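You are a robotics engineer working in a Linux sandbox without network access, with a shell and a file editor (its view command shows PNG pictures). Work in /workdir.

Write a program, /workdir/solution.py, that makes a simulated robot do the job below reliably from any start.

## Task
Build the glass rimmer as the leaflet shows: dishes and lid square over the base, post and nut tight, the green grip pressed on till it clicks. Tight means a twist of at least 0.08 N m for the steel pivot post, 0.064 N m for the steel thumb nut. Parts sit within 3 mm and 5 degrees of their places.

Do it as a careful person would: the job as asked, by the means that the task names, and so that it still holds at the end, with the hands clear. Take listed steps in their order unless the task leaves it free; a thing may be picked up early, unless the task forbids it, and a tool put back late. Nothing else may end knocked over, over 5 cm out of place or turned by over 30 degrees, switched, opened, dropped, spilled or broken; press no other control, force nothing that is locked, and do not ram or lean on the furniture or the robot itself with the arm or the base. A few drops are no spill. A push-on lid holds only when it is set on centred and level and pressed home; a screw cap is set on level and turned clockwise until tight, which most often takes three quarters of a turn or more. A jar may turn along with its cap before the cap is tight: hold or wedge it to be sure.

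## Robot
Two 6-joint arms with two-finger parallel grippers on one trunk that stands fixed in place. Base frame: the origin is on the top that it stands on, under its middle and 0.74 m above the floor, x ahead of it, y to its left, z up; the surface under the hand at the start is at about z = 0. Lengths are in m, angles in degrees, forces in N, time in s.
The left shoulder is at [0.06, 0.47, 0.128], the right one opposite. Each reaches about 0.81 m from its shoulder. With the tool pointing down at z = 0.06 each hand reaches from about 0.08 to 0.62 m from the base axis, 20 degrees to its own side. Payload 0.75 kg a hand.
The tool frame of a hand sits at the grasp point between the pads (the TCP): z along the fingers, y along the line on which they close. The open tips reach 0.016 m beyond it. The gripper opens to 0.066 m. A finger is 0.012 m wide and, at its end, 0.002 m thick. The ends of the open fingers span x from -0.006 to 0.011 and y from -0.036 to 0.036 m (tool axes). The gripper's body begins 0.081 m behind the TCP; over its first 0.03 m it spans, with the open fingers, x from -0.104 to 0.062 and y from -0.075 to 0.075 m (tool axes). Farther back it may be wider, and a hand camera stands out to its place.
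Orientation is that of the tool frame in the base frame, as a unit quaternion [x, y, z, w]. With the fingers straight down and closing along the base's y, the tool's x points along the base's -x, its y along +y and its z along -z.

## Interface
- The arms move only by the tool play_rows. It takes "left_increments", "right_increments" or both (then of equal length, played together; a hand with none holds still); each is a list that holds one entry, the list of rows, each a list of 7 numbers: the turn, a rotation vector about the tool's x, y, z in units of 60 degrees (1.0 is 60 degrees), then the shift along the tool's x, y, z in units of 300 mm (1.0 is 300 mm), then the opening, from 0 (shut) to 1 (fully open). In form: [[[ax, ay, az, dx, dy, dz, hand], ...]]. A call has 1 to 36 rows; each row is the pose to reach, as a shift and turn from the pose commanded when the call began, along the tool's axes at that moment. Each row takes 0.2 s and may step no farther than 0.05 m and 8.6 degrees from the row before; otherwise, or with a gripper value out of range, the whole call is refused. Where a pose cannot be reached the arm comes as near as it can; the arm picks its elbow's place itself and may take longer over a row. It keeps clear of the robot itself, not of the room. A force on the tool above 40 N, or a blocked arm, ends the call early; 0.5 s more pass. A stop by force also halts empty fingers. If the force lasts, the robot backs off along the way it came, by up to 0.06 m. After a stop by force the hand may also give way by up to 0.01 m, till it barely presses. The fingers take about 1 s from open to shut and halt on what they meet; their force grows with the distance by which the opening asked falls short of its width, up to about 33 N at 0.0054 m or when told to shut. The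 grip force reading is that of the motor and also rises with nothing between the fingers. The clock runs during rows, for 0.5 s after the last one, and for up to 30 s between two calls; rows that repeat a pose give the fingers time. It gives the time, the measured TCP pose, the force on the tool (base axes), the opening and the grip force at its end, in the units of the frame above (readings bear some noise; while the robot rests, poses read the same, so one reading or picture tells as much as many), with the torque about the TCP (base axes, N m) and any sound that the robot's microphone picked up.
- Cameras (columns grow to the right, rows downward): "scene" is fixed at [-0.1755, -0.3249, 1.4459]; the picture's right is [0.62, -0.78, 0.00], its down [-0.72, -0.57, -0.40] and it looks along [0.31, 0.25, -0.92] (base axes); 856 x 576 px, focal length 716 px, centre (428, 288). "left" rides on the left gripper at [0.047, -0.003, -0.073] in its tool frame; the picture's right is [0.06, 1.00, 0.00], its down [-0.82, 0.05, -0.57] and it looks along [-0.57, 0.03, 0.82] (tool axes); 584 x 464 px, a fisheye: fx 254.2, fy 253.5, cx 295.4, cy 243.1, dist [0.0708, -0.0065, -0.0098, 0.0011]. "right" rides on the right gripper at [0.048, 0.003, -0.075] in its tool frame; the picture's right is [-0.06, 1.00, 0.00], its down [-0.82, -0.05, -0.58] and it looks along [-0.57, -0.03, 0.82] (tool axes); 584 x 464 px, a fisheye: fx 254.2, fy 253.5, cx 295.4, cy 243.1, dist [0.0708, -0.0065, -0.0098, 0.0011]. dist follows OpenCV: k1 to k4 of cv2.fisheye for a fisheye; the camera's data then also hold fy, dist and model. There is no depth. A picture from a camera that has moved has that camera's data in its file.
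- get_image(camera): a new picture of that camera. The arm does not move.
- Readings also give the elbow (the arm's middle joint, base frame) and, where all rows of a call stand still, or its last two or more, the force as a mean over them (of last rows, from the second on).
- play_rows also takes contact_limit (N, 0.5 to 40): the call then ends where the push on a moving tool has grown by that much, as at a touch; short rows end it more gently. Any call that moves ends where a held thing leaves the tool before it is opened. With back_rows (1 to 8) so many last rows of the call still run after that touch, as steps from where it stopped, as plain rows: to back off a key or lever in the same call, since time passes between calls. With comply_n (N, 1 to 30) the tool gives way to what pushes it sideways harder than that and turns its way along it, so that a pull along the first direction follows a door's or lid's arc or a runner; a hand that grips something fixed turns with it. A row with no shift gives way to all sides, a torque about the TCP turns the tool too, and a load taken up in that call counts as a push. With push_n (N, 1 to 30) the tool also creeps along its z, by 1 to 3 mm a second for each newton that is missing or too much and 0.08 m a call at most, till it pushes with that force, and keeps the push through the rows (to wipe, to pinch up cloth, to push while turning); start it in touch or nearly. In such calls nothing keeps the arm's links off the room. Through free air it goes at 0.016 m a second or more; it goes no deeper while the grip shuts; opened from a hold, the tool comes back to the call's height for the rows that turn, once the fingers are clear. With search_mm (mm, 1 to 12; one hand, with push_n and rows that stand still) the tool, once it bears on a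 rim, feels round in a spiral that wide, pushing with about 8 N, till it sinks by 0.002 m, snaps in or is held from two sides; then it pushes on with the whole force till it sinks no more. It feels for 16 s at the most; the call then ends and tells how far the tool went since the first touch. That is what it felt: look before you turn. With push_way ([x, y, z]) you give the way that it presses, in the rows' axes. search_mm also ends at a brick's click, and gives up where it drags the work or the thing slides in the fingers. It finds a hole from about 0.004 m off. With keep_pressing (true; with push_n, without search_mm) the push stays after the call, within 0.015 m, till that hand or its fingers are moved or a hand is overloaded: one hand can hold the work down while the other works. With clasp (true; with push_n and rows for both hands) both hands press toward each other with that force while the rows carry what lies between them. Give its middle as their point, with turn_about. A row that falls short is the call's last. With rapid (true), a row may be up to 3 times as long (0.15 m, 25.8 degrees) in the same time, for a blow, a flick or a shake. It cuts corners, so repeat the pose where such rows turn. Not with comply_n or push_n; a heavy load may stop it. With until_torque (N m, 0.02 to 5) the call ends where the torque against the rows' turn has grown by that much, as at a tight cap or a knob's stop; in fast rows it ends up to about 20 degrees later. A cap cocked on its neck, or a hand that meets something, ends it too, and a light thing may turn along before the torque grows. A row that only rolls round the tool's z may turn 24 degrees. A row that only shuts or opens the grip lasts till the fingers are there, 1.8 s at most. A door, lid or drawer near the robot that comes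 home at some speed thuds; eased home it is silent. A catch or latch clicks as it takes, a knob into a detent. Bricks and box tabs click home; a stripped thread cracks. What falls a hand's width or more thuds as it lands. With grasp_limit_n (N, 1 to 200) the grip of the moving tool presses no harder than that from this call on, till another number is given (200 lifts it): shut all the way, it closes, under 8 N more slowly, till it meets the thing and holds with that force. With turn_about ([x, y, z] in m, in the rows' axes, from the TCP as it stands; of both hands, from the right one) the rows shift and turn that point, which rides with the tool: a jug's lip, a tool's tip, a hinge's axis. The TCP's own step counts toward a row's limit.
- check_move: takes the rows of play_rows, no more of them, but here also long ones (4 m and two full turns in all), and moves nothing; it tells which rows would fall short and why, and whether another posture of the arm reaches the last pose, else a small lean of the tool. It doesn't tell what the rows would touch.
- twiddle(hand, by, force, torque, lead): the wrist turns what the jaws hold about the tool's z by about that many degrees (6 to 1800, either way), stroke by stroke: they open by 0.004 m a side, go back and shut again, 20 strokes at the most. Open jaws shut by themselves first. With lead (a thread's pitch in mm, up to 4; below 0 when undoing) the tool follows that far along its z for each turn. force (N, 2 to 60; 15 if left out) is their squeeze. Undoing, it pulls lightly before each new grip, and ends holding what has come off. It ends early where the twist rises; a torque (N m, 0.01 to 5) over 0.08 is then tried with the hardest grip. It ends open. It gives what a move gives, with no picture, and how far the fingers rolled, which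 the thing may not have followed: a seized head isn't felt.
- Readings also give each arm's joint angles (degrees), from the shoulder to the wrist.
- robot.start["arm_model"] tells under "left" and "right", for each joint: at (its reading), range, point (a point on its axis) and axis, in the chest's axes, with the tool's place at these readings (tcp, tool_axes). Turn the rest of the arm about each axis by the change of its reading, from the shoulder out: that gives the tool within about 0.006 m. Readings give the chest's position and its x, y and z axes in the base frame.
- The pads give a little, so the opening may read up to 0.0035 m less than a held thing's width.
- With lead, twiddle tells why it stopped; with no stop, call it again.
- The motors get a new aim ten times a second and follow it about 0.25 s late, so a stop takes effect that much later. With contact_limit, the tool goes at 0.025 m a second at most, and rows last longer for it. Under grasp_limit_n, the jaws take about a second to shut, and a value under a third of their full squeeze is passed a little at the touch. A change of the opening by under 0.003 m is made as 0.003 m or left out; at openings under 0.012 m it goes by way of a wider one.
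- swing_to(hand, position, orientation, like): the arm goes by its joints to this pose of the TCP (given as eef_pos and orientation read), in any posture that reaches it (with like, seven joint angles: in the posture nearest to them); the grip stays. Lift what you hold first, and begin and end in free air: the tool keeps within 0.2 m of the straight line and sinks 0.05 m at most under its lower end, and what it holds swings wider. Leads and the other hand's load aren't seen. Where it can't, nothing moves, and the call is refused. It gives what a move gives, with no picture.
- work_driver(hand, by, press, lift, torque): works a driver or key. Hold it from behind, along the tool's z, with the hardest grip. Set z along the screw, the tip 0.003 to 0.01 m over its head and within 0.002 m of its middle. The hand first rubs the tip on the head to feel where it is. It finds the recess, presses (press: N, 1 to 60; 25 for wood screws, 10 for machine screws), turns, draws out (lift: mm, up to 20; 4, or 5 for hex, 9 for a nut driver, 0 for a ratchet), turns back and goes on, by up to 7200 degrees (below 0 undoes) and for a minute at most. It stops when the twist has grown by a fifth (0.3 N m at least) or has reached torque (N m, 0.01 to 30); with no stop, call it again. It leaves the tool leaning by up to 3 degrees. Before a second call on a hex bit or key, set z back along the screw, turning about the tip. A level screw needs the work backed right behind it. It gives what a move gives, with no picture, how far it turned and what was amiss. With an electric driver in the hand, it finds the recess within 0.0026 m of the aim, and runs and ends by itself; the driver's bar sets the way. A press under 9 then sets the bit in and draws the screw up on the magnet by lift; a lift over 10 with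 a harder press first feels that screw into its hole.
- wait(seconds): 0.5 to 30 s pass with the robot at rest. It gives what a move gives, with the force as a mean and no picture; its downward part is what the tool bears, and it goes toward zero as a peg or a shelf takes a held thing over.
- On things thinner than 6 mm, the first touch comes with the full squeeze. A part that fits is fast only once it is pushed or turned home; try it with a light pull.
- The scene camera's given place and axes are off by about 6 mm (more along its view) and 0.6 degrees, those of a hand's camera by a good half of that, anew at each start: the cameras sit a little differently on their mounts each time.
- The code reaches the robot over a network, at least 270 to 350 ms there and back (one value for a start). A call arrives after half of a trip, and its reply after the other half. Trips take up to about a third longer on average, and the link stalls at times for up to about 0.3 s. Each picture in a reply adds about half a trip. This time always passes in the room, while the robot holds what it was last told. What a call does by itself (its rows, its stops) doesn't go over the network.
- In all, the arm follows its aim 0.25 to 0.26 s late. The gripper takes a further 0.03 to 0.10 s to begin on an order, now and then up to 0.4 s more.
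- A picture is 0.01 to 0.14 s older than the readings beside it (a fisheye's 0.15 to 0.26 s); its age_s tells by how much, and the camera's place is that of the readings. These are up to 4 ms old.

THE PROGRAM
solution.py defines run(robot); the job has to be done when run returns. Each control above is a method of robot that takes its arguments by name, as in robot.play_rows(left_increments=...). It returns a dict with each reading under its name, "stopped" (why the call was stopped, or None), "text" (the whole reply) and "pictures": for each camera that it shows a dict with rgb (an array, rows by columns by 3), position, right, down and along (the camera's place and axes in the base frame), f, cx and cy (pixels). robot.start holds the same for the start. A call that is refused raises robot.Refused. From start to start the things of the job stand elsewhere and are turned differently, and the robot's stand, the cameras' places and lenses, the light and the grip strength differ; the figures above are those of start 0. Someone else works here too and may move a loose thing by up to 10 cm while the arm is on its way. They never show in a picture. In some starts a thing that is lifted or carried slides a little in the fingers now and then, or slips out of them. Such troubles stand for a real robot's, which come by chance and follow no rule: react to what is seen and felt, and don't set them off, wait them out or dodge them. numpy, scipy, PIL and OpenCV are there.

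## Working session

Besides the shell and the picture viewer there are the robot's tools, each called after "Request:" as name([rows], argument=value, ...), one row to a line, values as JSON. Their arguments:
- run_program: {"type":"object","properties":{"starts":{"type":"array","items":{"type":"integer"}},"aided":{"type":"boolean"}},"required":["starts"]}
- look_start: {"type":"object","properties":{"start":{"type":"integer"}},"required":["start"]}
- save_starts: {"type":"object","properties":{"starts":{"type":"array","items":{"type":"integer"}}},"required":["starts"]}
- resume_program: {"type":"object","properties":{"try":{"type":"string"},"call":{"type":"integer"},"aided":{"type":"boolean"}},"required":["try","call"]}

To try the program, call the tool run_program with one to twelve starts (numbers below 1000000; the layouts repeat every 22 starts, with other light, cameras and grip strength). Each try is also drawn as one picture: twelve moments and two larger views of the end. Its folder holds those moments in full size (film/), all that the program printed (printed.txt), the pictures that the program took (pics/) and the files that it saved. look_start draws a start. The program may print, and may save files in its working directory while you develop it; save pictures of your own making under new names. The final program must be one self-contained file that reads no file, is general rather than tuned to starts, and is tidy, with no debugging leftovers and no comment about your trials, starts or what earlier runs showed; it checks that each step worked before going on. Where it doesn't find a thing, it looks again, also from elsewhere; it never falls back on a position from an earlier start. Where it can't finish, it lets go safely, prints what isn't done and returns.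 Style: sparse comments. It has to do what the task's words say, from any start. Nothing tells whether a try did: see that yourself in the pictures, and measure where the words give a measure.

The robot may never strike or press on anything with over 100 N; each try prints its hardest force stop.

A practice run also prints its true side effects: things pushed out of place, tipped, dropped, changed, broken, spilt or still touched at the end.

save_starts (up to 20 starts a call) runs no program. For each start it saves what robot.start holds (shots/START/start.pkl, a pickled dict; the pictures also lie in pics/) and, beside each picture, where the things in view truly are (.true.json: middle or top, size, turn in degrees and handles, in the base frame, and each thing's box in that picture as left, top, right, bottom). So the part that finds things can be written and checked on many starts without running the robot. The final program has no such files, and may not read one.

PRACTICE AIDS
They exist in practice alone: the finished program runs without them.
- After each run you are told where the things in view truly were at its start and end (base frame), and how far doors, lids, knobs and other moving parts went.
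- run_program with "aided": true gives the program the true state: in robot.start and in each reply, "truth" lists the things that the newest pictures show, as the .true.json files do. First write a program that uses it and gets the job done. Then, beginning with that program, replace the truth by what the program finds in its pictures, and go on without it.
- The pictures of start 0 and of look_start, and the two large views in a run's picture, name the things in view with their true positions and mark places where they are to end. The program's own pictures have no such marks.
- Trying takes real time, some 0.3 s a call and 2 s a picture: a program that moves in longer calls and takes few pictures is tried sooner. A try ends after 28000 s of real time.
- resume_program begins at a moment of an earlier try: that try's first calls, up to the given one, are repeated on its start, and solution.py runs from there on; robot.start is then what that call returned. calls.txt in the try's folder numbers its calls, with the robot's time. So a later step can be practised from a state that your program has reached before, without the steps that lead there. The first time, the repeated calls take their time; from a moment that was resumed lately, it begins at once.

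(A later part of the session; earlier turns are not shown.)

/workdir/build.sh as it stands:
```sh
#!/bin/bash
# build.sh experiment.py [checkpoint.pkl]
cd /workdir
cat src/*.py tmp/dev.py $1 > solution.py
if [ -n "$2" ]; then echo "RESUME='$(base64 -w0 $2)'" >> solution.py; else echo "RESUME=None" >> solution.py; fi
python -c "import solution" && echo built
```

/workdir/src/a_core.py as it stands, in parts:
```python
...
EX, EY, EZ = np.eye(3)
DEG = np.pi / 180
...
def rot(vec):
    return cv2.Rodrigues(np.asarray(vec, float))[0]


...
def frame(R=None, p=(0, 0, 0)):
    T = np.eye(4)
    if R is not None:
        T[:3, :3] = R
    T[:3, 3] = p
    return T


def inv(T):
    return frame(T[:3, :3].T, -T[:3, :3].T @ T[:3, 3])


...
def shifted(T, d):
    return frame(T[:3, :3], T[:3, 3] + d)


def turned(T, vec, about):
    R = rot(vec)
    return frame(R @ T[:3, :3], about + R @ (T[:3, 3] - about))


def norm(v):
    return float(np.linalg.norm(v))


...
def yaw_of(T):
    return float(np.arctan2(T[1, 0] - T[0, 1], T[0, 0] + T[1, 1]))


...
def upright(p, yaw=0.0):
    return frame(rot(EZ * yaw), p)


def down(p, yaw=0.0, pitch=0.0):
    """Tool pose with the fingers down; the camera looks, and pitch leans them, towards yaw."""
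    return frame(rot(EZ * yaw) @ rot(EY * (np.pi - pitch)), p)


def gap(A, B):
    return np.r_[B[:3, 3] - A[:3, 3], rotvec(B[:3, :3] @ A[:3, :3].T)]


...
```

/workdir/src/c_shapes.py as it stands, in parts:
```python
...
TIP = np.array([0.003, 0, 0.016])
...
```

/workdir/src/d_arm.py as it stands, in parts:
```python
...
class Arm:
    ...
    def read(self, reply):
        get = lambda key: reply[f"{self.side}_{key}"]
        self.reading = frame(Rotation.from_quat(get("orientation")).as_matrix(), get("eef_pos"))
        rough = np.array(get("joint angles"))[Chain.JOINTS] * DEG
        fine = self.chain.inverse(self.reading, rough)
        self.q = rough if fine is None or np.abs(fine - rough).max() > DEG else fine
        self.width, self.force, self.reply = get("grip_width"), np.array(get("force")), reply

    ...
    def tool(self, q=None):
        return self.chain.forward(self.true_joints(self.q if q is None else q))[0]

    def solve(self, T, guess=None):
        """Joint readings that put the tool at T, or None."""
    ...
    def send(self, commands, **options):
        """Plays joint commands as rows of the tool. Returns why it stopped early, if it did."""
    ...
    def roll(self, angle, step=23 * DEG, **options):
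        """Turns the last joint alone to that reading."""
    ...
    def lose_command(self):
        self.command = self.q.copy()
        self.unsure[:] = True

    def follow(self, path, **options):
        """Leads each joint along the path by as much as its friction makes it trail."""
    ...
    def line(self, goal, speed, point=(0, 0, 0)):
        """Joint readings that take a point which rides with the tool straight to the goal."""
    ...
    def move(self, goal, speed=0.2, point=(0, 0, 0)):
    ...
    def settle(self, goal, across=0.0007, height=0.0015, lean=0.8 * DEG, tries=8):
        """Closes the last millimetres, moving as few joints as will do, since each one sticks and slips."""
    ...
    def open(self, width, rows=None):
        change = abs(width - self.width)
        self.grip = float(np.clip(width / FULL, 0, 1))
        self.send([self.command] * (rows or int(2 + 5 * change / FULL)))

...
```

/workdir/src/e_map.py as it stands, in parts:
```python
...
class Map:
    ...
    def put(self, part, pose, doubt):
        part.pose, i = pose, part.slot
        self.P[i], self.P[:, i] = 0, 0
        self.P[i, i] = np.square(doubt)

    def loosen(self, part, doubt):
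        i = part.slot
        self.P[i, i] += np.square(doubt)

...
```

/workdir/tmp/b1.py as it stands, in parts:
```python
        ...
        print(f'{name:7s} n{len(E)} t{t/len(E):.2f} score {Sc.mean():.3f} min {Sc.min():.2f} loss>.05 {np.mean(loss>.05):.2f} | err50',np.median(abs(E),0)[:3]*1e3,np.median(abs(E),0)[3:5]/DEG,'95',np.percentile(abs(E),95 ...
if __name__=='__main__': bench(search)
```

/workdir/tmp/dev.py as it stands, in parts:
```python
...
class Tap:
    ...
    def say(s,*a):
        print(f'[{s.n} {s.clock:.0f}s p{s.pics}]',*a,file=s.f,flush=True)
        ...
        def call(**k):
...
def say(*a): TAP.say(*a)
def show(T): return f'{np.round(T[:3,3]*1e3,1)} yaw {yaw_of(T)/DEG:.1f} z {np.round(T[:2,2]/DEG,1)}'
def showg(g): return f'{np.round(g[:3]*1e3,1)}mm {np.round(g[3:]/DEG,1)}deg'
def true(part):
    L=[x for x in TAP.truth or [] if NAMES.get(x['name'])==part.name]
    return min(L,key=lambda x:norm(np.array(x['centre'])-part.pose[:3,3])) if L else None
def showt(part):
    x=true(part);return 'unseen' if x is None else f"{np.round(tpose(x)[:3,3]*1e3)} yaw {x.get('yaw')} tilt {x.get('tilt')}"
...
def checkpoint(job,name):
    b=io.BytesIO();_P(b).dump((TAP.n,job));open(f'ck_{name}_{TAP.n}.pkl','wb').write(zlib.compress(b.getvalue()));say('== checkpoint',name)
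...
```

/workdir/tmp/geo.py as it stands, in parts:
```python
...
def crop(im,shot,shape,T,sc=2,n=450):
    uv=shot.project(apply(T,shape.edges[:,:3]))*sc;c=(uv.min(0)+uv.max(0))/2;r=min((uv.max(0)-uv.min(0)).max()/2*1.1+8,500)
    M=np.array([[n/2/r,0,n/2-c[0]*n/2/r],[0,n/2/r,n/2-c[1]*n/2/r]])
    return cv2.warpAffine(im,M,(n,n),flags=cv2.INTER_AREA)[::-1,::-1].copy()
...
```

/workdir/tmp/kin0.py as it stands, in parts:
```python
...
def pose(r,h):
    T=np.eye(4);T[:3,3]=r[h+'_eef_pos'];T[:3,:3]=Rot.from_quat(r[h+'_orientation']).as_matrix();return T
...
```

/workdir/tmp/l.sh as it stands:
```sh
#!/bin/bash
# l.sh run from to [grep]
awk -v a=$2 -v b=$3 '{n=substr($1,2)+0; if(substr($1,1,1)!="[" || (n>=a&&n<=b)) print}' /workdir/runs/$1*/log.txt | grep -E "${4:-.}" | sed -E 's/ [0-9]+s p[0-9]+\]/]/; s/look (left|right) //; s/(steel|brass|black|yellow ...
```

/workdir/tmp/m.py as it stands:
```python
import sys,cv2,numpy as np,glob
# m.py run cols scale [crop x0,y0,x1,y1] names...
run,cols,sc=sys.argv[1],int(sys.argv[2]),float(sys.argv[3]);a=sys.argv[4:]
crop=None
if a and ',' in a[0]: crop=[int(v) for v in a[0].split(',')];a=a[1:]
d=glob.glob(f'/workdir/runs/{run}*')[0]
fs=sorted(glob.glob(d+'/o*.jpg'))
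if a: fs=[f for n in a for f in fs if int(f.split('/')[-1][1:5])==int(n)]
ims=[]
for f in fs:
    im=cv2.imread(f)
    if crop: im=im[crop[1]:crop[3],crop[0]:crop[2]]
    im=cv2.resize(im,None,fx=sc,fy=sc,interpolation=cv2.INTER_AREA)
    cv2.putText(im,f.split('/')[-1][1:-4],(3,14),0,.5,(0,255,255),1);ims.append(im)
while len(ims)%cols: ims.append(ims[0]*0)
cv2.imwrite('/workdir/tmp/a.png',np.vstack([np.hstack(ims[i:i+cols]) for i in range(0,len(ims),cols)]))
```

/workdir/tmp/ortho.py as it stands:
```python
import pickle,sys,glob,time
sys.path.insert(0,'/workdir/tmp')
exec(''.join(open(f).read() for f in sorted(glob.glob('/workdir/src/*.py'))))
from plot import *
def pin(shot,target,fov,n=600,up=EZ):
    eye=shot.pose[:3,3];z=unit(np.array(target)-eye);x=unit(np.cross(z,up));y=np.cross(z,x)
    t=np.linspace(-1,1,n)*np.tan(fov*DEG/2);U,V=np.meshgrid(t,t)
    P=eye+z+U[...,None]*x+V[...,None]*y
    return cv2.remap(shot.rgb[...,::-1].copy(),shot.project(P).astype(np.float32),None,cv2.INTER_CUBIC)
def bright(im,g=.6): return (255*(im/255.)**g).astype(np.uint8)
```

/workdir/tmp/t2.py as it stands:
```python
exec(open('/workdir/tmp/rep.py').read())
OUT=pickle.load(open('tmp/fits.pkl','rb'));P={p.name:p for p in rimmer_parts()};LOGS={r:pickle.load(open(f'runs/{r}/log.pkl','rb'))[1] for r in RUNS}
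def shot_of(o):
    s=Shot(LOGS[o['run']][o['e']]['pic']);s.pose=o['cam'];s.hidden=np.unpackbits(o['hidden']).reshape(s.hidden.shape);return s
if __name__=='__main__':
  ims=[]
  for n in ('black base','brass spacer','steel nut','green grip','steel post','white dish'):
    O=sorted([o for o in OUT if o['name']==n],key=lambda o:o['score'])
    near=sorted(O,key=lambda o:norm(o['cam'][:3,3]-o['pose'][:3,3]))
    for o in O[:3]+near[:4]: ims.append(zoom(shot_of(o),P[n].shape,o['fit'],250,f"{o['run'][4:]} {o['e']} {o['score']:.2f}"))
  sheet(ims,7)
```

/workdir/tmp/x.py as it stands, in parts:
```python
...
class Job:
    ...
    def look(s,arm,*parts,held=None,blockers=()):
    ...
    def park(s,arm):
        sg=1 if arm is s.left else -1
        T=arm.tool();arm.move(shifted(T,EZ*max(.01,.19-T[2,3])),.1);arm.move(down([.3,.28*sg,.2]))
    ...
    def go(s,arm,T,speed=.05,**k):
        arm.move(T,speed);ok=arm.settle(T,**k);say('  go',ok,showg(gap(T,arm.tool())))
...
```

```bash
cd /workdir && cat > tmp/x4.py <<'EOF'
def main(robot,J):
    L,R=J.arms;base=J.base;post=J.post;P=J.parts;nut=P[10];lid=P[9];grip=P[11];arm=L
    L.chain.spin=-1;R.chain.spin=1
    def st():
        x=true(nut);say('roll %.0f'%(arm.q[5]/DEG),'tz',arm.reply['left_wrist_torque'][2],'lag %.2f'%((arm.q[5]-arm.command[5])/DEG),x['centre'],x['yaw'],x['foot_top_z'][0],'base',true(base)['centre'][:2],[true(p)['yaw'] if true(p) else None for p in(base,P[3],P[5],P[7],lid,post)],arm.width,arm.reply['left_finger_force'])
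    if robot.n==621:
        high=0
        arm.roll(arm.command[5]-90*DEG);st()
        J.map.put(nut,upright((arm.tool()@nut.hold)[:3,3]),[.002,.002,.002,.005,.005,.01])
        for k in range(11):
            arm.open(.042,3);arm.roll(140*DEG)
            for _ in range(2):
                J.map.loosen(nut,[.001,.001,.001,0,0,0]);J.map.loosen(lid,[.001,.001,0,0,0,.01]);J.look(arm,nut,lid)
                T=arm.tool();G=down(nut.pose[:3,3]+EZ*.0065,yaw_of(T@frame(rot(EY*np.pi))))@frame(None,[-.001,0,-.016])
                g=gap(T,G);say('off',showg(g))
                if norm(g[:2])<.001 and abs(g[2])<.002: break
                arm.settle(G)
            arm.grip=0;arm.send([arm.command]*3,grasp_limit_n=12)
            while arm.command[5]>-125*DEG and high<8:
                arm.roll(max(-130*DEG,arm.command[5]-(270 if k<5 else 45 if not high else 8)*DEG))
                t=arm.reply['left_wrist_torque'][2];st()
                if t>.17 or high: high+=1
            if high>=8: break
        arm.open(.042,3);J.look(arm,nut,lid);J.park(L);checkpoint(J,'nuttight')
    arm=R
    say('grip',show(grip.pose))
    def G(h):
        return turned(down(grip.pose[:3,3]+EZ*.008,np.pi+.18),[0,0,0],grip.pose[:3,3])@frame(None,-TIP+[0,0,-h])
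    R.open(.045);R.move(down([.3,-.35,.15],0));R.move(down([.28,-.42,.13],.18));J.look(R,grip)
    def G(h):
        return down(grip.pose[:3,3]+EZ*.008,.18,-20*DEG)@frame(None,-TIP+[0,0,-h])
    say(R.solve(G(0))/DEG)
    R.move(G(.04),.06);J.look(R,grip);J.go(R,G(0));J.look(R,grip)
    grip.hold=inv(R.tool())@grip.pose;R.grip=0;R.send([R.command]*4,grasp_limit_n=200);say('width',R.width)
    J.look(R,held=grip);R.move(shifted(R.tool(),EZ*.04),.04);J.look(R,held=grip)
    R.move(down([.3,-.35,.19],0));checkpoint(J,'gripheld')
    def aim(h):
        at=lid.pose[:3,3]+EZ*h;T=upright(at)@inv(grip.hold);return turned(T,-EZ*yaw_of(T@frame(rot(EY*np.pi))),at)
    J.map.loosen(lid,[.002,.002,.002,0,0,.02])
    R.move(aim(.06));J.look(R,lid,held=grip);J.go(R,aim(.035));J.look(R,lid,held=grip);J.go(R,aim(.03));J.look(R,lid,held=grip);J.go(R,aim(.03))
    checkpoint(J,'gripabove')
    for h in (.02,.012,.004,-.004,-.012):
        R.follow(R.line(aim(h),.02));say(h,show(R.tool()@grip.hold),R.force,true(grip),R.reply['text'][-200:].replace('\n','|'));J.look(R,lid,held=grip)
    R.move(aim(.016),.03);R.open(.045);R.move(shifted(R.tool(),EZ*.05),.05);J.look(R,lid);say(true(grip),true(lid),true(nut));J.park(R)
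EOF
cat tmp/job0.py tmp/job1.py tmp/x4.py > tmp/x.py; ./build.sh tmp/x.py runs/021_start12/ck_nuton_621.pkl
```

```text
built
```

Request:
resume_program(try="021_start12", call=621, aided=true)

```text
start 12: the program ran to its end; ended at 1306 s after 202 calls; force stops 0; side effects: none; picture: runs/024_start12/film.png
truly, at the start (base frame, m): black rimmer base middle [0.247, 0.029, 0.013], turned 126.0 degrees; yellow sponge ring middle [0.448, -0.456, 0.018], turned 44.0 degrees; white salt dish middle [0.202, -0.287, 0.021], turned -45.0 degrees; brass spacer middle [0.395, 0.262, 0.015], turned -159.0 degrees; pink sugar dish middle [0.426, 0.385, 0.02], turned -90.0 degrees; brass spacer middle [0.485, 0.243, 0.015], turned 159.0 degrees; red spice dish middle [0.275, 0.357, 0.02], turned 101.0 degrees; brass spacer middle [0.33, 0.188, 0.015], turned 11.0 degrees; black rimmer lid middle [0.435, -0.225, 0.022], turned 165.0 degrees; steel pivot post middle [0.315, -0.447, 0.062], turned -179.0 degrees; steel thumb nut middle [0.397, 0.212, 0.018], turned 0.0 degrees; green lid grip middle [0.203, -0.444, 0.019], turned 152.0 degrees; left rimmer board middle [0.348, 0.328, 0.005], turned -90.0 degrees; right rimmer board middle [0.353, -0.351, 0.011], turned -89.0 degrees; rimmer leaflet middle [0.616, 0.383, 0.133], turned -90.0 degrees
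truly, at the end (base frame, m): black rimmer base middle [0.26, 0.002, 0.013], turned 167.0 degrees; white salt dish middle [0.262, 0.002, 0.037], turned 167.0 degrees; brass spacer middle [0.2, 0.016, 0.042], turned -169.0 degrees; pink sugar dish middle [0.261, 0.002, 0.059], turned 167.0 degrees; brass spacer middle [0.2, 0.016, 0.064], turned 152.0 degrees; red spice dish middle [0.261, 0.003, 0.081], turned 168.0 degrees; brass spacer middle [0.2, 0.016, 0.086], turned 6.0 degrees; black rimmer lid middle [0.261, 0.002, 0.105], turned 167.0 degrees; steel pivot post middle [0.199, 0.016, 0.061], turned 158.0 degrees; steel thumb nut middle [0.199, 0.016, 0.109], turned -5.0 degrees; green lid grip middle [0.285, -0.002, 0.123], turned 141.0 degrees; left rimmer board middle [0.345, 0.331, 0.005], turned -89.0 degrees; rimmer leaflet middle [0.62, 0.383, 0.133], turned -89.0 degrees; right rimmer board middle [0.352, -0.351, 0.011], turned -89.0 degrees
EXC Trouble("the right arm can't reach [ 0.3 -0.   0.2]")
```

```bash
cd /workdir && W=200 tmp/l.sh 024 600 900 'roll|off|free|grip|0\.0[0-9]+ \[|-0\.0|sound|click|>|Trouble|width' | head -120
```

```text
[622] roll -16 tz 0.11 lag 0.98 [0.204, 0.007, 0.117] -88.0 0.108 base [0.266, 0.0] [174.0, 174.0, 173.0, 174.0, 173.0, 164.0] 0.029 27.7
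[626] nut 0.63 1.00 [0.1 1.2 -1.5][0.1 -0.2 -0 ]now [206.1 6.6 108.2] yaw -0.0 z [-0 0.] TRUE [204 7 108.] yaw -88.0 0
[626] off [0.5 0.2 9.6][-0.2 0.2 -0 ]
[636] off [-0.3 -0.6 -1.5][0 0.4 0 ]
[638] roll -129 tz 0.08 lag 1.12 [0.203, 0.008, 0.116] 2.0 0.107 base [0.265, 0.0] [172.0, 172.0, 172.0, 173.0, 172.0, 163.0] 0.0295 10.9
[643] off [-1.1 2.5 -2.1][0.3 0.4 0 ]
[649] off [0.1 0.6 -1.1][-0.5 0 -0 ]
[651] roll -129 tz 0.08 lag 1.16 [0.203, 0.01, 0.115] 93.0 0.106 base [0.265, 0.001] [172.0, 172.0, 171.0, 173.0, 172.0, 162.0] 0.0295 10.6
[655] nut 0.67 1.00 [-0.1 1.2 -1.2][-0 -0.3 -0 ]now [205 8.7 108.4] yaw -0.0 z [-0 -0.] TRUE [203 10 106.] yaw 92.0 0
[655] off [1.6 1.6 -2.6][-0.4 0.1 -0 ]
[665] off [0.8 2 -0.1][-0.6 -0.1 -0 ]
[675] roll -129 tz 0.11 lag 0.62 [0.202, 0.01, 0.114] -177.0 0.105 base [0.263, 0.001] [171.0, 171.0, 171.0, 172.0, 171.0, 162.0] 0.0295 10.8
[679] off [2.4 2.5 0.9][-1 -0.3 -0 ]
[683] off [0.2 0.9 -1 ][-0.2 0 -0 ]
[685] roll -129 tz 0.16 lag 0.70 [0.201, 0.013, 0.113] -86.0 0.104 base [0.262, 0.002] [170.0, 170.0, 169.0, 171.0, 170.0, 161.0] 0.0295 10.5
[689] off [-1 0.7 -1.5][-0.3 0.1 -0 ]
[695] off [0.2 2 0.4][-0.5 0.1 -0 ]
[705] roll -129 tz 0.1 lag 1.14 [0.2, 0.014, 0.112] 4.0 0.103 base [0.262, 0.002] [169.0, 169.0, 169.0, 170.0, 169.0, 160.0] 0.0295 10.5
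[709] off [1.7 1.9 1.3][-1.1 -0.1 -0 ]
[712] off [0 1.5 -0.2][0 0.1 0 ]
[716] roll 95 tz 0.1 lag 0.82 [0.2, 0.014, 0.112] -40.0 0.103 base [0.262, 0.002] [169.0, 169.0, 169.0, 170.0, 169.0, 160.0] 0.0295 10.4
[717] roll 50 tz 0.13 lag 0.79 [0.2, 0.014, 0.112] -86.0 0.103 base [0.262, 0.002] [169.0, 169.0, 169.0, 170.0, 169.0, 160.0] 0.0295 10.4
[718] roll 5 tz 0.12 lag 0.83 [0.2, 0.014, 0.111] -130.0 0.103 base [0.262, 0.002] [169.0, 169.0, 169.0, 170.0, 169.0, 160.0] 0.0295 10.9
[719] roll -39 tz 0.14 lag 0.94 [0.2, 0.014, 0.111] -175.0 0.103 base [0.262, 0.002] [169.0, 169.0, 169.0, 170.0, 169.0, 160.0] 0.0295 10.9
[720] roll -84 tz 0.09 lag 0.99 [0.2, 0.014, 0.111] 140.0 0.103 base [0.262, 0.002] [169.0, 169.0, 168.0, 170.0, 169.0, 159.0] 0.0295 10.8
[721] roll -129 tz 0.09 lag 0.72 [0.2, 0.014, 0.111] 95.0 0.103 base [0.262, 0.002] [169.0, 169.0, 168.0, 170.0, 169.0, 159.0] 0.0295 10.5
[725] off [-0.9 1.6 -1 ][0.6 0.4 0 ]
[729] off [-0.7 1.2 -0.9][0.5 0.4 0 ]
[732] roll 96 tz 0.12 lag 0.90 [0.2, 0.014, 0.111] 50.0 0.102 base [0.262, 0.002] [169.0, 169.0, 168.0, 170.0, 169.0, 159.0] 0.0295 9.9
[733] roll 51 tz 0.11 lag 1.04 [0.2, 0.015, 0.111] 5.0 0.102 base [0.261, 0.002] [168.0, 168.0, 168.0, 169.0, 168.0, 159.0] 0.0295 9.9
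[734] roll 6 tz 0.09 lag 1.01 [0.2, 0.016, 0.111] -40.0 0.102 base [0.261, 0.002] [168.0, 168.0, 167.0, 168.0, 167.0, 158.0] 0.0295 10.2
[735] roll -39 tz 0.17 lag 0.83 [0.2, 0.016, 0.11] -85.0 0.102 base [0.261, 0.002] [168.0, 168.0, 167.0, 168.0, 167.0, 158.0] 0.0295 9.8
[736] roll -84 tz 0.1 lag 0.95 [0.2, 0.015, 0.11] -130.0 0.102 base [0.261, 0.002] [168.0, 168.0, 167.0, 168.0, 168.0, 158.0] 0.0295 10.1
[737] roll -129 tz 0.16 lag 1.01 [0.2, 0.015, 0.11] -175.0 0.102 base [0.261, 0.002] [168.0, 168.0, 167.0, 168.0, 168.0, 158.0] 0.0295 10.0
[741] off [1.6 2.3 1 ][0 0.2 0 ]
[749] off [-1.1 1.6 -1.4][0.2 0.4 0 ]
[752] roll 95 tz 0.1 lag 0.70 [0.2, 0.015, 0.11] 140.0 0.101 base [0.261, 0.002] [168.0, 168.0, 167.0, 168.0, 168.0, 158.0] 0.0295 10.0
[753] roll 50 tz 0.09 lag 0.84 [0.199, 0.015, 0.11] 95.0 0.101 base [0.261, 0.002] [168.0, 168.0, 167.0, 168.0, 167.0, 158.0] 0.0295 10.5
[754] roll 5 tz 0.09 lag 1.05 [0.199, 0.016, 0.11] 50.0 0.101 base [0.26, 0.002] [167.0, 167.0, 167.0, 168.0, 167.0, 158.0] 0.0295 10.9
[755] roll -39 tz 0.19 lag 1.14 [0.199, 0.016, 0.109] 6.0 0.101 base [0.26, 0.002] [167.0, 167.0, 167.0, 168.0, 167.0, 158.0] 0.0295 11.1
[756] roll -48 tz 0.2 lag 0.91 [0.199, 0.016, 0.109] -2.0 0.101 base [0.26, 0.002] [167.0, 167.0, 167.0, 168.0, 167.0, 158.0] 0.0295 11.2
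[757] roll -56 tz 0.15 lag 0.92 [0.199, 0.016, 0.109] -3.0 0.101 base [0.26, 0.002] [167.0, 167.0, 167.0, 168.0, 167.0, 158.0] 0.0295 10.6
[758] roll -64 tz 0.15 lag 0.82 [0.199, 0.016, 0.109] -3.0 0.101 base [0.26, 0.002] [167.0, 167.0, 167.0, 168.0, 167.0, 158.0] 0.0288 9.9
[759] roll -72 tz 0.29 lag 0.87 [0.199, 0.016, 0.109] -5.0 0.101 base [0.26, 0.002] [167.0, 167.0, 167.0, 168.0, 167.0, 158.0] 0.029 11.3
[760] roll -79 tz 0.29 lag 1.07 [0.199, 0.016, 0.109] -5.0 0.101 base [0.26, 0.002] [167.0, 167.0, 167.0, 168.0, 167.0, 158.0] 0.0295 11.5
[761] roll -88 tz 0.24 lag 0.87 [0.199, 0.016, 0.109] -5.0 0.101 base [0.26, 0.002] [167.0, 167.0, 167.0, 168.0, 167.0, 158.0] 0.0288 10.1
[762] roll -96 tz 0.28 lag 0.83 [0.199, 0.016, 0.109] -5.0 0.101 base [0.26, 0.002] [167.0, 167.0, 167.0, 168.0, 167.0, 158.0] 0.0285 10.7
[768] grip [203 -444 9.] yaw 152.0 z [0 0.]
[772] grip 0.72 0.81 [-4.6 -0.8 0.9][-0.5 1 0 ]now [199.7 -444.6 9.5] yaw 152.0 z [0 0.] TRUE [202 -443 9.] yaw 152.0 0
[774] grip 0.72 1.00 [-0.7 1.1 -0.8][-0.2 -0.1 0.1]now [199.4 -443.8 9.3] yaw 152.0 z [0 0.] TRUE [202 -443 9.] yaw 152.0 0
[779] grip 0.66 1.00 [-0.3 0.3 -0.2][-0.1 -0.2 0 ]now [199.2 -443.5 9.2] yaw 152.0 z [-0 0.] TRUE [202 -443 9.] yaw 152.0 0
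[780] width 0.0265
[781] held grip 0.70 0.67 [-0.1 0.1 0.9][0.1 0.5 0.6]now [198.8 -444 8.2] yaw 151.5 z [0.5 0.5] TRUE [202 -444 9.] yaw 152.0 0
[784] held grip 0.83 0.67 [-0.1 -0 -0.1][-0 -0.4 -0 ]now [203.5 -444.8 49.8] yaw 151.2 z [-0.5 0.3] TRUE [207 -445 51.] yaw 152.0 1
[785] == checkpoint gripheld
[788] held grip 0.76 0.67 [-0 -0 -0.6][-0 -0.7 -0.2]now [279.9 -2.2 159.6] yaw 141.2 z [-1 0.5] TRUE [280 -2 160.] yaw 142.0 1
[793] held grip 0.78 0.67 [-0.1 -0 -0.1][0 -0.5 0 ]now [280.7 -1.8 127.7] yaw 141.0 z [-0.5 0 ] TRUE [280 -1 128.] yaw 142.0 1
[803] held grip 0.78 0.67 [-0.1 -0 -0 ][0 -0.4 0 ]now [281.1 -0.7 123.6] yaw 140.8 z [-0.6 -0.3] TRUE [280 -1 123.] yaw 142.0 1
[807] == checkpoint gripabove
[808] 0.02 [282.7 -0.8 117.8] yaw 141.2 z [-0.5 -0.5] [11.1 17.1 6.9] {'name': 'lid grip', 'centre': [0.282, -0.001, 0.128], 'size': [0.028, 0.028, 0.02], 'yaw': 142.0, '': 1, 'foot_top_z': [0.118, 0.
[809] held grip 0.79 0.67 [-0.1 -0 -0 ][0 -0.4 0 ]now [283.1 -1 118.1] yaw 141.1 z [-0.8 -0.4] TRUE [282 -1 118.] yaw 142.0 1
[810] 0.012 [282.7 -0.5 117.9] yaw 140.8 z [-0.4 -1.7] [6.9 9.2 14.2] {'name': 'lid grip', 'centre': [0.282, -0.001, 0.128], 'size': [0.028, 0.028, 0.02], 'yaw': 142.0, '': 2, 'foot_top_z': [0.117, 0.
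[812] held grip 0.78 0.67 [-0.1 -0 -0 ][0 -0.3 0 ]now [283.4 -0.4 118.3] yaw 140.7 z [-0.8 -1.6] TRUE [282 -1 118.] yaw 142.0 2
[813] 0.004 [283 0 117.9] yaw 141.3 z [-1 -2.2] [-5.2 -10.9 10.4] {'name': 'lid grip', 'centre': [0.282, 0.0, 0.128], 'size': [0.028, 0.028, 0.02], 'yaw': 142.0, '': 3, 'foot_top_z': [0.117, 0.139]} 0
[814] held grip 0.77 0.67 [-0.1 -0 0.1][-0 -0.3 -0 ]now [283.6 0 117.9] yaw 141.3 z [-1.3 -2.2] TRUE [282 0 118.] yaw 143.0 3
[815] -0.004 [283.3 0.1 117.7] yaw 141.3 z [-1.2 -2.7] [5.1 2.1 24.2] {'name': 'lid grip', 'centre': [0.282, 0.0, 0.128], 'size': [0.028, 0.028, 0.02], 'yaw': 143.0, '': 3, 'foot_top_z': [0.117, 0.14]
[817] held grip 0.77 0.67 [-0 -0 -0.1][-0 -0.3 -0 ]now [284.1 0.1 118.1] yaw 141.3 z [-1.4 -2.8] TRUE [282 0 118.] yaw 143.0 3
[818] -0.012 [285.6 0.7 116 ] yaw 141.1 z [-1.4 -3.4] [-3.5 -10.3 20.7] {'name': 'lid grip', 'centre': [0.283, 0.0, 0.127], 'size': [0.028, 0.028, 0.02], 'yaw': 145.0, '': 12, 'foot_top_z': [0.113, 0.
[821] held grip 0.58 0.69 [4.4 0 -6.3][0 -2.3 0.1]now [287.6 -1.2 114.7] yaw 140.6 z [-3.7 -2.4] TRUE [285 -1 113.] yaw 141.0 38
 R.move(aim(.016),.03);R.open(.045);R.move(shifted(R.tool(),EZ*.05),.05);J.look(R,lid);say(true(grip),true(lid),true(nut));J.park(R)
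 raise Trouble(f"the {self.side} arm can't reach {np.round(goal[:3, 3], 2)}")
<run_path>.Trouble: the right arm can't reach [0.3 -0 0.2]
```

```bash
cd /workdir
python tmp/m.py 024 3 0.55 334,200,834,700 741 803 809 817 821 772
cat > tmp/x5.py <<'EOF'
def main(robot,J):
    L,R=J.arms;base=J.base;post=J.post;P=J.parts;nut=P[10];lid=P[9];grip=P[11];arm=R
    def aim(h):
        at=lid.pose[:3,3]+EZ*h;T=upright(at)@inv(grip.hold);return turned(T,-EZ*yaw_of(T@frame(rot(EY*np.pi))),at)
    def st(t):
        x=true(grip);say(t,show(R.tool()@grip.hold),R.force,x['centre'],x['tilt'],x['foot_top_z'],'lid',showt(lid))
    R.follow(R.line(aim(.025),.02));st('touch')
    way=[float(v) for v in -R.tool()[2,:3]]
    r=robot.play_rows(right_increments=[[[0,0,0,0,0,0,0]]*10],push_n=20,search_mm=4,push_way=way);R.read(r);R.lose_command();st('search');say(r['text'])
    J.look(R,lid,held=grip)
    r=robot.play_rows(right_increments=[[[0,0,0,0,0,0,0]]*15],push_n=28,push_way=way);R.read(r);R.lose_command();st('push');say(r['text'])
    J.look(R,lid,held=grip)
    R.open(.045);R.move(shifted(R.tool(),EZ*.04),.05);J.look(R,lid);st('end')
EOF
cat tmp/job0.py tmp/job1.py tmp/x5.py > tmp/x.py; ./build.sh tmp/x.py runs/024_start12/ck_gripabove_807.pkl
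```

```text
built
```

View /workdir/tmp/a.png

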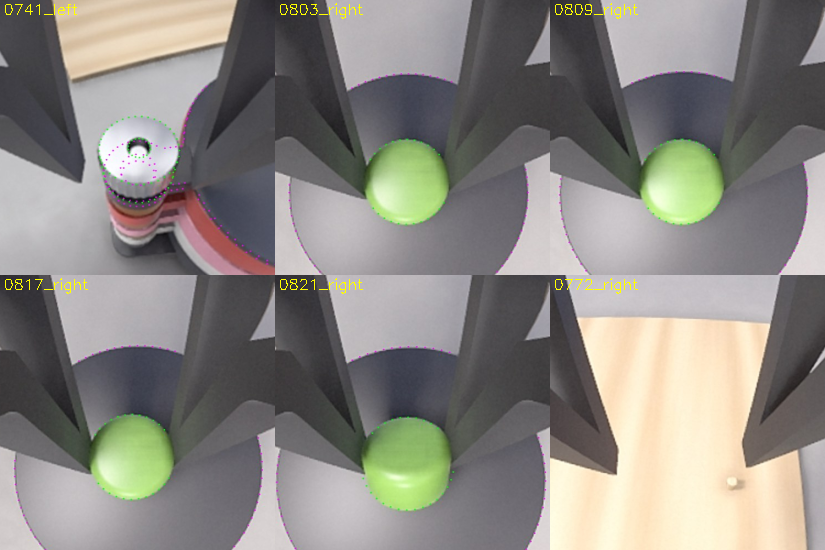

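Request:
resume_program(try="024_start12", call=807, aided=true)

```text
start 12: the program ran to its end; ended at 1305 s after 9 calls; force stops 0; side effects: none; picture: runs/025_start12/film.png
truly, at the start (base frame, m): black rimmer base middle [0.247, 0.029, 0.013], turned 126.0 degrees; yellow sponge ring middle [0.448, -0.456, 0.018], turned 44.0 degrees; white salt dish middle [0.202, -0.287, 0.021], turned -45.0 degrees; brass spacer middle [0.395, 0.262, 0.015], turned -159.0 degrees; pink sugar dish middle [0.426, 0.385, 0.02], turned -90.0 degrees; brass spacer middle [0.485, 0.243, 0.015], turned 159.0 degrees; red spice dish middle [0.275, 0.357, 0.02], turned 101.0 degrees; brass spacer middle [0.33, 0.188, 0.015], turned 11.0 degrees; black rimmer lid middle [0.435, -0.225, 0.022], turned 165.0 degrees; steel pivot post middle [0.315, -0.447, 0.062], turned -179.0 degrees; steel thumb nut middle [0.397, 0.212, 0.018], turned 0.0 degrees; green lid grip middle [0.203, -0.444, 0.019], turned 152.0 degrees; left rimmer board middle [0.348, 0.328, 0.005], turned -90.0 degrees; right rimmer board middle [0.353, -0.351, 0.011], turned -89.0 degrees; rimmer leaflet middle [0.616, 0.383, 0.133], turned -90.0 degrees
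truly, at the end (base frame, m): black rimmer base middle [0.26, 0.002, 0.013], turned 167.0 degrees; white salt dish middle [0.262, 0.002, 0.037], turned 167.0 degrees; brass spacer middle [0.2, 0.016, 0.042], turned -169.0 degrees; pink sugar dish middle [0.261, 0.002, 0.059], turned 167.0 degrees; brass spacer middle [0.2, 0.016, 0.064], turned 152.0 degrees; red spice dish middle [0.261, 0.003, 0.081], turned 168.0 degrees; brass spacer middle [0.2, 0.016, 0.086], turned 6.0 degrees; black rimmer lid middle [0.262, 0.002, 0.105], turned 168.0 degrees; steel pivot post middle [0.199, 0.016, 0.061], turned 158.0 degrees; steel thumb nut middle [0.199, 0.016, 0.109], turned -5.0 degrees; green lid grip middle [0.28, -0.001, 0.118], turned 142.0 degrees; left rimmer board middle [0.345, 0.331, 0.005], turned -89.0 degrees; rimmer leaflet middle [0.62, 0.383, 0.133], turned -89.0 degrees; right rimmer board middle [0.352, -0.351, 0.011], turned -89.0 degrees
EXC Trouble("the right arm doesn't get to [0.3 0.  0.1]")
```

```bash
cd /workdir && grep -v -E '^(left_|right_(o|w|j|e[l])|chest|clock)' runs/025_start12/log.txt | cut -c1-420 | head -50
```

```text
[808 1283s p0] touch [281.8  -1.6 122. ] yaw 141.1 z [-0.5 -0.1] [-3.2 -6.2 -0.1] [0.281, -0.002, 0.132] 1 [0.122, 0.143] lid [280.  -2.  92.] yaw 167.0 tilt 0
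[809 1289s p0]   > play_rows {'push_n': 20, 'search_mm': 4, 'push_way': [-0.36438645530354563, -0.011409999007053166, 0.9311779333663925]} the right tool went since the first touch: [-0.0006, 0.0015, -0.0096] | heard: snap | stopped in row 10 (right hand): it sank and bears again, or is held from two sides; the commanded pose is now the measured one
[809 1289s p0] search [281.1   0.5 107.9] yaw 141.8 z [-0.  -0.8] [10.4 15.6  6.8] [0.28, 0.0, 0.118] 0 [0.108, 0.129] lid [281.   1.  92.] yaw 169.0 tilt 0
[809 1289s p0] clock: 1289.4
right_eef_pos: [0.2853, 0.0058, 0.126]
right_force: [10.4, 15.6, 6.8]
right_mean force: [1.06, 0.51, 12.21]
right_grip_width: 0.0265
right_finger_force: 27.8
right joints allow a turn about the tool's z of: [100.0, -240.0]
the right tool went since the first touch: [-0.0006, 0.0015, -0.0096]
heard: snap
stopped in row 10 (right hand): it sank and bears again, or is held from two sides; the commanded pose is now the measured one
[810 1289s p1]  held green grip 0.82 0.67 change [ 0.   0.  -0.3]mm [ 0.  -0.4  0.1]deg now [281.6   0.5 108.4] yaw 141.6 z [-0.4 -0.7] TRUE [280.   0. 108.] yaw 143.0 tilt 0
[810 1289s p1]  look right black lid 0.62 0.69 innov [1.1 2.  0.1]mm [1.2 0.9 1.5]deg now [282.1  -0.8  93. ] yaw 167.6 z [-0.1  0.2] TRUE [281.   1.  92.] yaw 169.0 tilt 0
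[811 1294s p1] push [281.4   1.2 107. ] yaw 140.8 z [-1.5 -3.4] [ 4.6  2.5 32.1] [0.281, 0.001, 0.118] 0 [0.108, 0.129] lid [281.   1.  92.] yaw 169.0 tilt 0
[811 1294s p1] clock: 1294.0
right_eef_pos: [0.2853, 0.0056, 0.1255]
right_force: [4.6, 2.5, 32.1]
right_mean force: [4.67, 5.59, 25.56]
right_grip_width: 0.0267
right_finger_force: 28.4
right joints allow a turn about the tool's z of: [110.0, -230.0]
[812 1294s p2]  held green grip 0.77 0.69 change [ 0.  -0.  -0.5]mm [-0.  -0.2 -0.1]deg now [281.9   1.3 107.6] yaw 140.9 z [-1.7 -3.5] TRUE [281.   1. 108.] yaw 143.0 tilt 0
[812 1294s p2]  look right black lid 0.61 0.69 innov [ 0.3  1.2 -0.3]mm [0.5 0.9 1.3]deg now [282.4  -0.3  92.9] yaw 167.9 z [-0.   0.2] TRUE [281.   1.  92.] yaw 169.0 tilt 0
[816 1304s p2] Traceback (most recent call last):
  File "solution.py", line 831, in run
    main(TAP,job)
    ~~~~^^^^^^^^^
  File "solution.py", line 923, in main
    R.open(.045);R.move(shifted(R.tool(),EZ*.04),.05);J.look(R,lid);st('end')
                 ~~~~~~^^^^^^^^^^^^^^^^^^^^^^^^^^^^^^
  File "solution.py", line 609, in move
    raise Trouble(f"the {self.side} arm doesn't get to {np.round(goal[:3, 3], 2)}")
<run_path>.Trouble: the right arm doesn't get to [0.3 0.  0.1]
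```

```bash
cd /workdir
cat tmp/t3b.py | head -70; cat tmp/geo.py | head -40
```

```text
exec(open('/workdir/tmp/t2.py').read().split("if __name__")[0])
def bundle(name,make,g0,free,maxd=.25,reach=2.5):
    O=[o for o in OUT if name in o['name'] and norm(o['cam'][:3,3]-o['pose'][:3,3])<maxd and o['seen']>.7]
    med=np.percentile([o['score'] for o in O],35);items=[[shot_of(o),o['fit'].copy(),o['fit']] for o in O if o['score']>=med]
    g=dict(g0);K=np.diag([1/.0005**2]*3+[1/.003**2]*3)
    for it in range(6):
        H=np.eye(len(free))/.003**2;b=np.array([g0[f]-g[f] for f in free])/.003**2;back=[];shapes=[make(g)]+[make({**g,f:g[f]+1e-5}) for f in free];sc=[]
        for s,T,T0 in items:
            keep,rows,uv,n=visible_edges(s,shapes[0],T);uv,n=uv[keep],n[keep];off,st=nearest_edges(s,uv,n,reach+(it<2));eye=apply(inv(T),s.pose[:3,3])
            G=np.array([((s.project(apply(T,sh.outline(eye)[keep,:3]))-uv)*n).sum(1)/1e-5 for sh in shapes[1:]]).T
            world=apply(T,rows[keep,:3]);slope=np.stack([((s.project(world+e*1e-5)-uv)*n).sum(1)/1e-5 for e in np.eye(3)],1);J=np.c_[slope,np.cross(world-T[:3,3],slope)]
            W=st**2/(st**2+50)*rows[keep,6]/(1+(off/1.)**2)**2;sc.append((st**2/(st**2+25)*rows[keep,6]*np.exp(-.5*(off/.8)**2)).sum()/rows[keep,6].sum())
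            A=J.T@(J*W[:,None])+K;B=J.T@(G*W[:,None]);a=J.T@(W*off)+K@gap(T,T0)
            H+=G.T@(G*W[:,None])-B.T@np.linalg.solve(A,B);b+=G.T@(W*off)-B.T@np.linalg.solve(A,a);back.append((A,B,a))
        d=np.linalg.solve(H,b)
        for f,x in zip(free,d): g[f]+=x
        for x,(A,B,a) in zip(items,back):
            s=np.linalg.solve(A,a-B@d);x[1]=frame(rot(s[3:])@x[1][:3,:3],x[1][:3,3]+s[:3])
    sd=np.sqrt(np.diag(np.linalg.inv(H)));print(name,len(items),round(np.mean(sc),2),' '.join(f'{f}={g[f]*1e3:.2f}({e*1e3:.2f})' for f,e in zip(free,sd)))
def ringm(g):
    s=Shape().circle(0,g['rt'],g['h'],32).circle(0,g['rb'],g['zb'],32).tube(0,g['ri'],min(g['rt'],g['rb']),g['zb'],g['h'])
    return s.circle(0,g['ri'],g['h'],16).circle(0,g['rl'],0,16,.5) if g['ri'] else s
bundle('spacer',ringm,dict(rt=.0127,rb=.013,ri=.0078,rl=.0075,h=.012,zb=0),['rt','rb','ri','rl'])
bundle('nut',ringm,dict(rt=.0142,rb=.0145,ri=.004,rl=.004,h=.017,zb=0),['rt','rb','ri','rl'])
bundle('grip',ringm,dict(rt=.0135,rb=.012,ri=0,rl=0,h=.018,zb=0),['rt','rb','h'],.3)
bundle('sponge',ringm,dict(rt=.052,rb=.052,ri=.026,rl=.026,h=.017,zb=0),['rt','rb','ri','rl'],.3)
def postm(g):
    s=Shape().tube(0,0,g['rf'],0,g['hf'],4,.5).circle(0,g['rf'],0,20,.5).circle(0,g['rf'],g['hf'],30)
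    s.tube(0,0,g['rs'],g['hf'],g['hs'],14,.6).circle(0,g['rs'],g['hf'],12).circle(0,g['rs'],g['hs'],20)
    return s.tube(0,0,g['rt'],g['hs'],.106,4).circle(0,g['rtt'],g['ht'],12)
g=dict(rf=.012,hf=.02,rs=.007,hs=.093,rt=.004,rtt=.0036,ht=.1066);bundle('post',postm,g,list(g),.3)
def basem(g):
    s=Shape().circle(0,RIM,.026,90).circle(0,g['ri'],.026,40,.4).circle(0,g['rb'],0,70,1,(24,336)).circle(0,g['rf'],g['fl'],40,.5)
    half,end,corner=g['w'],g['end'],g['r']
    for z in(0,g['t']):
        for side in(-1,1):
            s.line((RIM,side*half,z),(end-corner,side*half,z),8);s.circle(end-corner,corner,z,7,1,(0,90*side),side*(half-corner))
        s.line((end,corner-half,z),(end,half-corner,z),3)
    s.tube(.08,0,.0185,0,g['t']).tube(.068,0,.0185,0,g['t']).tube(0,.0573,RIM,0,.026,4).tube(0,0,RIM,0,g['fl'])
    return s.tube(g['sx'],0,g['sr'],g['t'],g['sh']-.001,4).circle(g['sx'],g['sr']-.0005,g['sh']-.0005,10)
g=dict(ri=.0573,rb=.06,rf=.057,fl=.007,w=.019,end=.1,r=.0145,t=.006,sx=.082,sr=.004,sh=.018);bundle('base',basem,g,list(g),.3)
def eye(g):
    s=Shape().tube(g['x'],g['rh'],g['ro'],0,g['z1']).tube(.063,0,.0095,0,g['z1'])
    for z in(0,g['z1']):
        s.circle(g['x'],g['ro'],z,26,1.5,(-135,135)).circle(g['x'],g['rh'],z,14,.7)
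        for y in(-1,1): s.line((RIM,y*g['w'],z),(.067,y*g['w'],z),3)
    return s
def dishm(g): return eye(g).tube(0,g['ri'],RIM,0,.022,4).tube(0,0,RIM,0,g['fl']).circle(0,RIM,.022,90).circle(0,g['ri'],.022,50,.6).circle(0,g['rb'],0,70,1,(12,348)).circle(0,g['rf'],g['fl'],40,.5)
g=dict(x=.082,rh=.0075,ro=.0145,z1=.01,w=.009,ri=.0572,fl=.003,rb=.06,rf=.057);bundle('dish',dishm,g,list(g),.3)
def lidm(g):
    s=eye(g).tube(0,0,RIM,0,g['h']).tube(0,0,g['br'],g['h'],g['bh'],3,.5).tube(0,0,g['pr'],g['bh'],.025,3,.5)
    s.circle(0,g['br'],g['bh'],16,.5).circle(0,g['br'],g['h'],16,.5).circle(0,g['pr']-.0005,.0255,8,.5)
    return s.circle(0,RIM,g['h'],90,1,(12,348)).circle(0,RIM,0,70,1,(12,348))
g=dict(x=.082,rh=.0075,ro=.0145,z1=.006,w=.009,h=.004,br=.011,bh=.015,pr=.005);bundle('lid',lidm,g,list(g),.33)
exec(open('/workdir/tmp/ortho.py').read())
np.set_printoptions(precision=2,suppress=True,linewidth=190)
from scipy.optimize import least_squares
def overlay(shot,shape,T,im=None,col=(0,255,0),sc=2,blockers=()):
    if im is None:
        im=bright(shot.rgb[...,::-1].copy(),.7); im[shot.hidden>0]//=2; im=cv2.resize(im,None,fx=sc,fy=sc,interpolation=cv2.INTER_CUBIC)
    keep,rows,uv,n=visible_edges(shot,shape,T,blockers)
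    for p in uv[keep]: cv2.circle(im,tuple(np.rint(((p+.5)*sc-.5)*8).astype(int).tolist()),6,col,-1,cv2.LINE_AA,3)
    return im
def crop(im,shot,shape,T,sc=2,n=450):
    uv=shot.project(apply(T,shape.edges[:,:3]))*sc;c=(uv.min(0)+uv.max(0))/2;r=min((uv.max(0)-uv.min(0)).max()/2*1.1+8,500)
    M=np.array([[n/2/r,0,n/2-c[0]*n/2/r],[0,n/2/r,n/2-c[1]*n/2/r]])
    return cv2.warpAffine(im,M,(n,n),flags=cv2.INTER_AREA)[::-1,::-1].copy()
def darkmask(pics):
    m=np.max([cv2.GaussianBlur(p['rgb'].max(2),(0,0),1) for p in pics],0)
    a=np.mean([p['rgb'].mean(2) for p in pics],0)
    return cv2.dilate((a<62).astype(np.uint8),np.ones((9,9),np.uint8))
def bundle(items,make,g0,free,rounds=3,reach=2):
    # items: list of [shot,T]; make(g)->Shape
    g=dict(g0)
    for it in range(rounds):
        M=[]
        for x in items:
            f=refine(x[0],make(g),x[1],[.01]*3+[.1]*3,(3,2,2));x[1]=f.pose
            keep,rows,uv,n=visible_edges(x[0],make(g),x[1]);off,st=nearest_edges(x[0],uv[keep],n[keep],reach)
            M.append((keep,uv[keep]+off[:,None]*n[keep],n[keep],st**2/(st**2+25)*rows[keep,6]))
        for k in range(4):
            H=np.eye(len(free))/.002**2;b=np.array([g0[f]-g[f] for f in free])/.002**2;back=[]
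            shapes=[make(g)]+[make({**g,f:g[f]+1e-5}) for f in free]
            for (s,T),(keep,goal,n,w) in zip(items,M):
                eye=apply(inv(T),s.pose[:3,3])
                R=[((goal-s.project(apply(T,sh.outline(eye)[keep,:3])))*n).sum(1) for sh in shapes]
                world=apply(T,shapes[0].outline(eye)[keep,:3]);now=s.project(world)
                slope=np.stack([((s.project(world+e*1e-5)-now)*n).sum(1)/1e-5 for e in np.eye(3)],1)
                J=np.c_[slope,np.cross(world-T[:3,3],slope)];G=np.array([(R[0]-r)/1e-5 for r in R[1:]]).T
                W=w/(1+(R[0]/.6)**2)**2
                A=J.T@(J*W[:,None])+np.diag([1e4]*3+[1e2]*3);B=J.T@(G*W[:,None]);a=J.T@(W*R[0])
                H+=G.T@(G*W[:,None])-B.T@np.linalg.solve(A,B);b+=G.T@(W*R[0])-B.T@np.linalg.solve(A,a);back.append((A,B,a))
            d=np.linalg.solve(H,b)
            for f,x in zip(free,d): g[f]+=x
```

```bash
cd /workdir && cat > tmp/crop.py <<'EOF'
import sys,pickle,glob,cv2,numpy as np
def load(run):
    f=open(glob.glob(f'/workdir/runs/{run}*/shots.pkl')[0],'rb');st=pickle.load(f);out=[]
    while True:
        try: out.append(pickle.load(f))
        except EOFError: return st,out
if __name__=='__main__':
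    # crop.py cols zoom half run:call[:u,v] ...
    cols,zoom,half=int(sys.argv[1]),float(sys.argv[2]),int(sys.argv[3]);ims=[];cache={}
    for a in sys.argv[4:]:
        a=a.split(':');S=cache.setdefault(a[0],None) or load(a[0])[1];cache[a[0]]=S
        s=min(S,key=lambda s:abs(s['n']-int(a[1])));im=np.array(s['pic']['rgb'])[::-1,::-1,::-1]
        u,v=map(int,a[2].split(',')) if len(a)>2 else(292,270)
        im=cv2.resize(np.ascontiguousarray(im[max(0,v-half):v+half,max(0,u-half):u+half]),(int(2*half*zoom),)*2,interpolation=cv2.INTER_CUBIC)
        im=(255*(im/255.)**.6).astype(np.uint8);cv2.putText(im,f"{a[0]}:{s['n']}",(3,14),0,.5,(0,255,255),1);ims.append(im)
    while len(ims)%cols: ims.append(ims[0]*0)
    cv2.imwrite('/workdir/tmp/a.png',np.vstack([np.hstack(ims[i:i+cols]) for i in range(0,len(ims),cols)]))
EOF
python - <<'EOF'
import sys;sys.path.insert(0,'/workdir/tmp')
from crop import load
for r in('021','024'):
    print(r,[(s['n'],s['side'][0]) for s in load(r)[1]])
EOF
python tmp/crop.py 3 2 90 021:552:292,240 021:588:292,260 024:655:292,260 024:705:292,260 024:774:292,290 024:788:292,290
```

```text
021 [(505, 'l'), (515, 'l'), (521, 'l'), (525, 'l'), (526, 'l'), (532, 'l'), (540, 'r'), (542, 'r'), (543, 'r'), (544, 'r'), (548, 'r'), (549, 'r'), (551, 'r'), (552, 'r'), (554, 'r'), (555, 'r'), (558, 'r'), (568, 'r'), (570, 'r'), (572, 'r'), (574, 'r'), (584, 'r'), (586, 'r'), (588, 'r'), (593, 'l'), (595, 'l'), (598, 'l'), (600, 'l'), (602, 'l'), (605, 'l'), (612, 'l'), (615, 'l'), (619, 'l'), (621, 'l')]
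024 [(625, 'l'), (626, 'l'), (635, 'l'), (636, 'l'), (641, 'l'), (642, 'l'), (643, 'l'), (648, 'l'), (649, 'l'), (654, 'l'), (655, 'l'), (664, 'l'), (665, 'l'), (678, 'l'), (679, 'l'), (682, 'l'), (683, 'l'), (688, 'l'), (689, 'l'), (694, 'l'), (695, 'l'), (708, 'l'), (709, 'l'), (711, 'l'), (712, 'l'), (724, 'l'), (725, 'l'), (728, 'l'), (729, 'l'), (740, 'l'), (741, 'l'), (748, 'l'), (749, 'l'), (764, 'l'), (765, 'l'), (772, 'r'), (774, 'r'), (779, 'r'), (781, 'r'), (783, 'r'), (784, 'r'), (787, 'r'), (788, 'r'), (793, 'r'), (803, 'r'), (809, 'r'), (811, 'r'), (812, 'r'), (814, 'r'), (816, 'r'), (817, 'r'), (819, 'r'), (820, 'r'), (821, 'r')]
```

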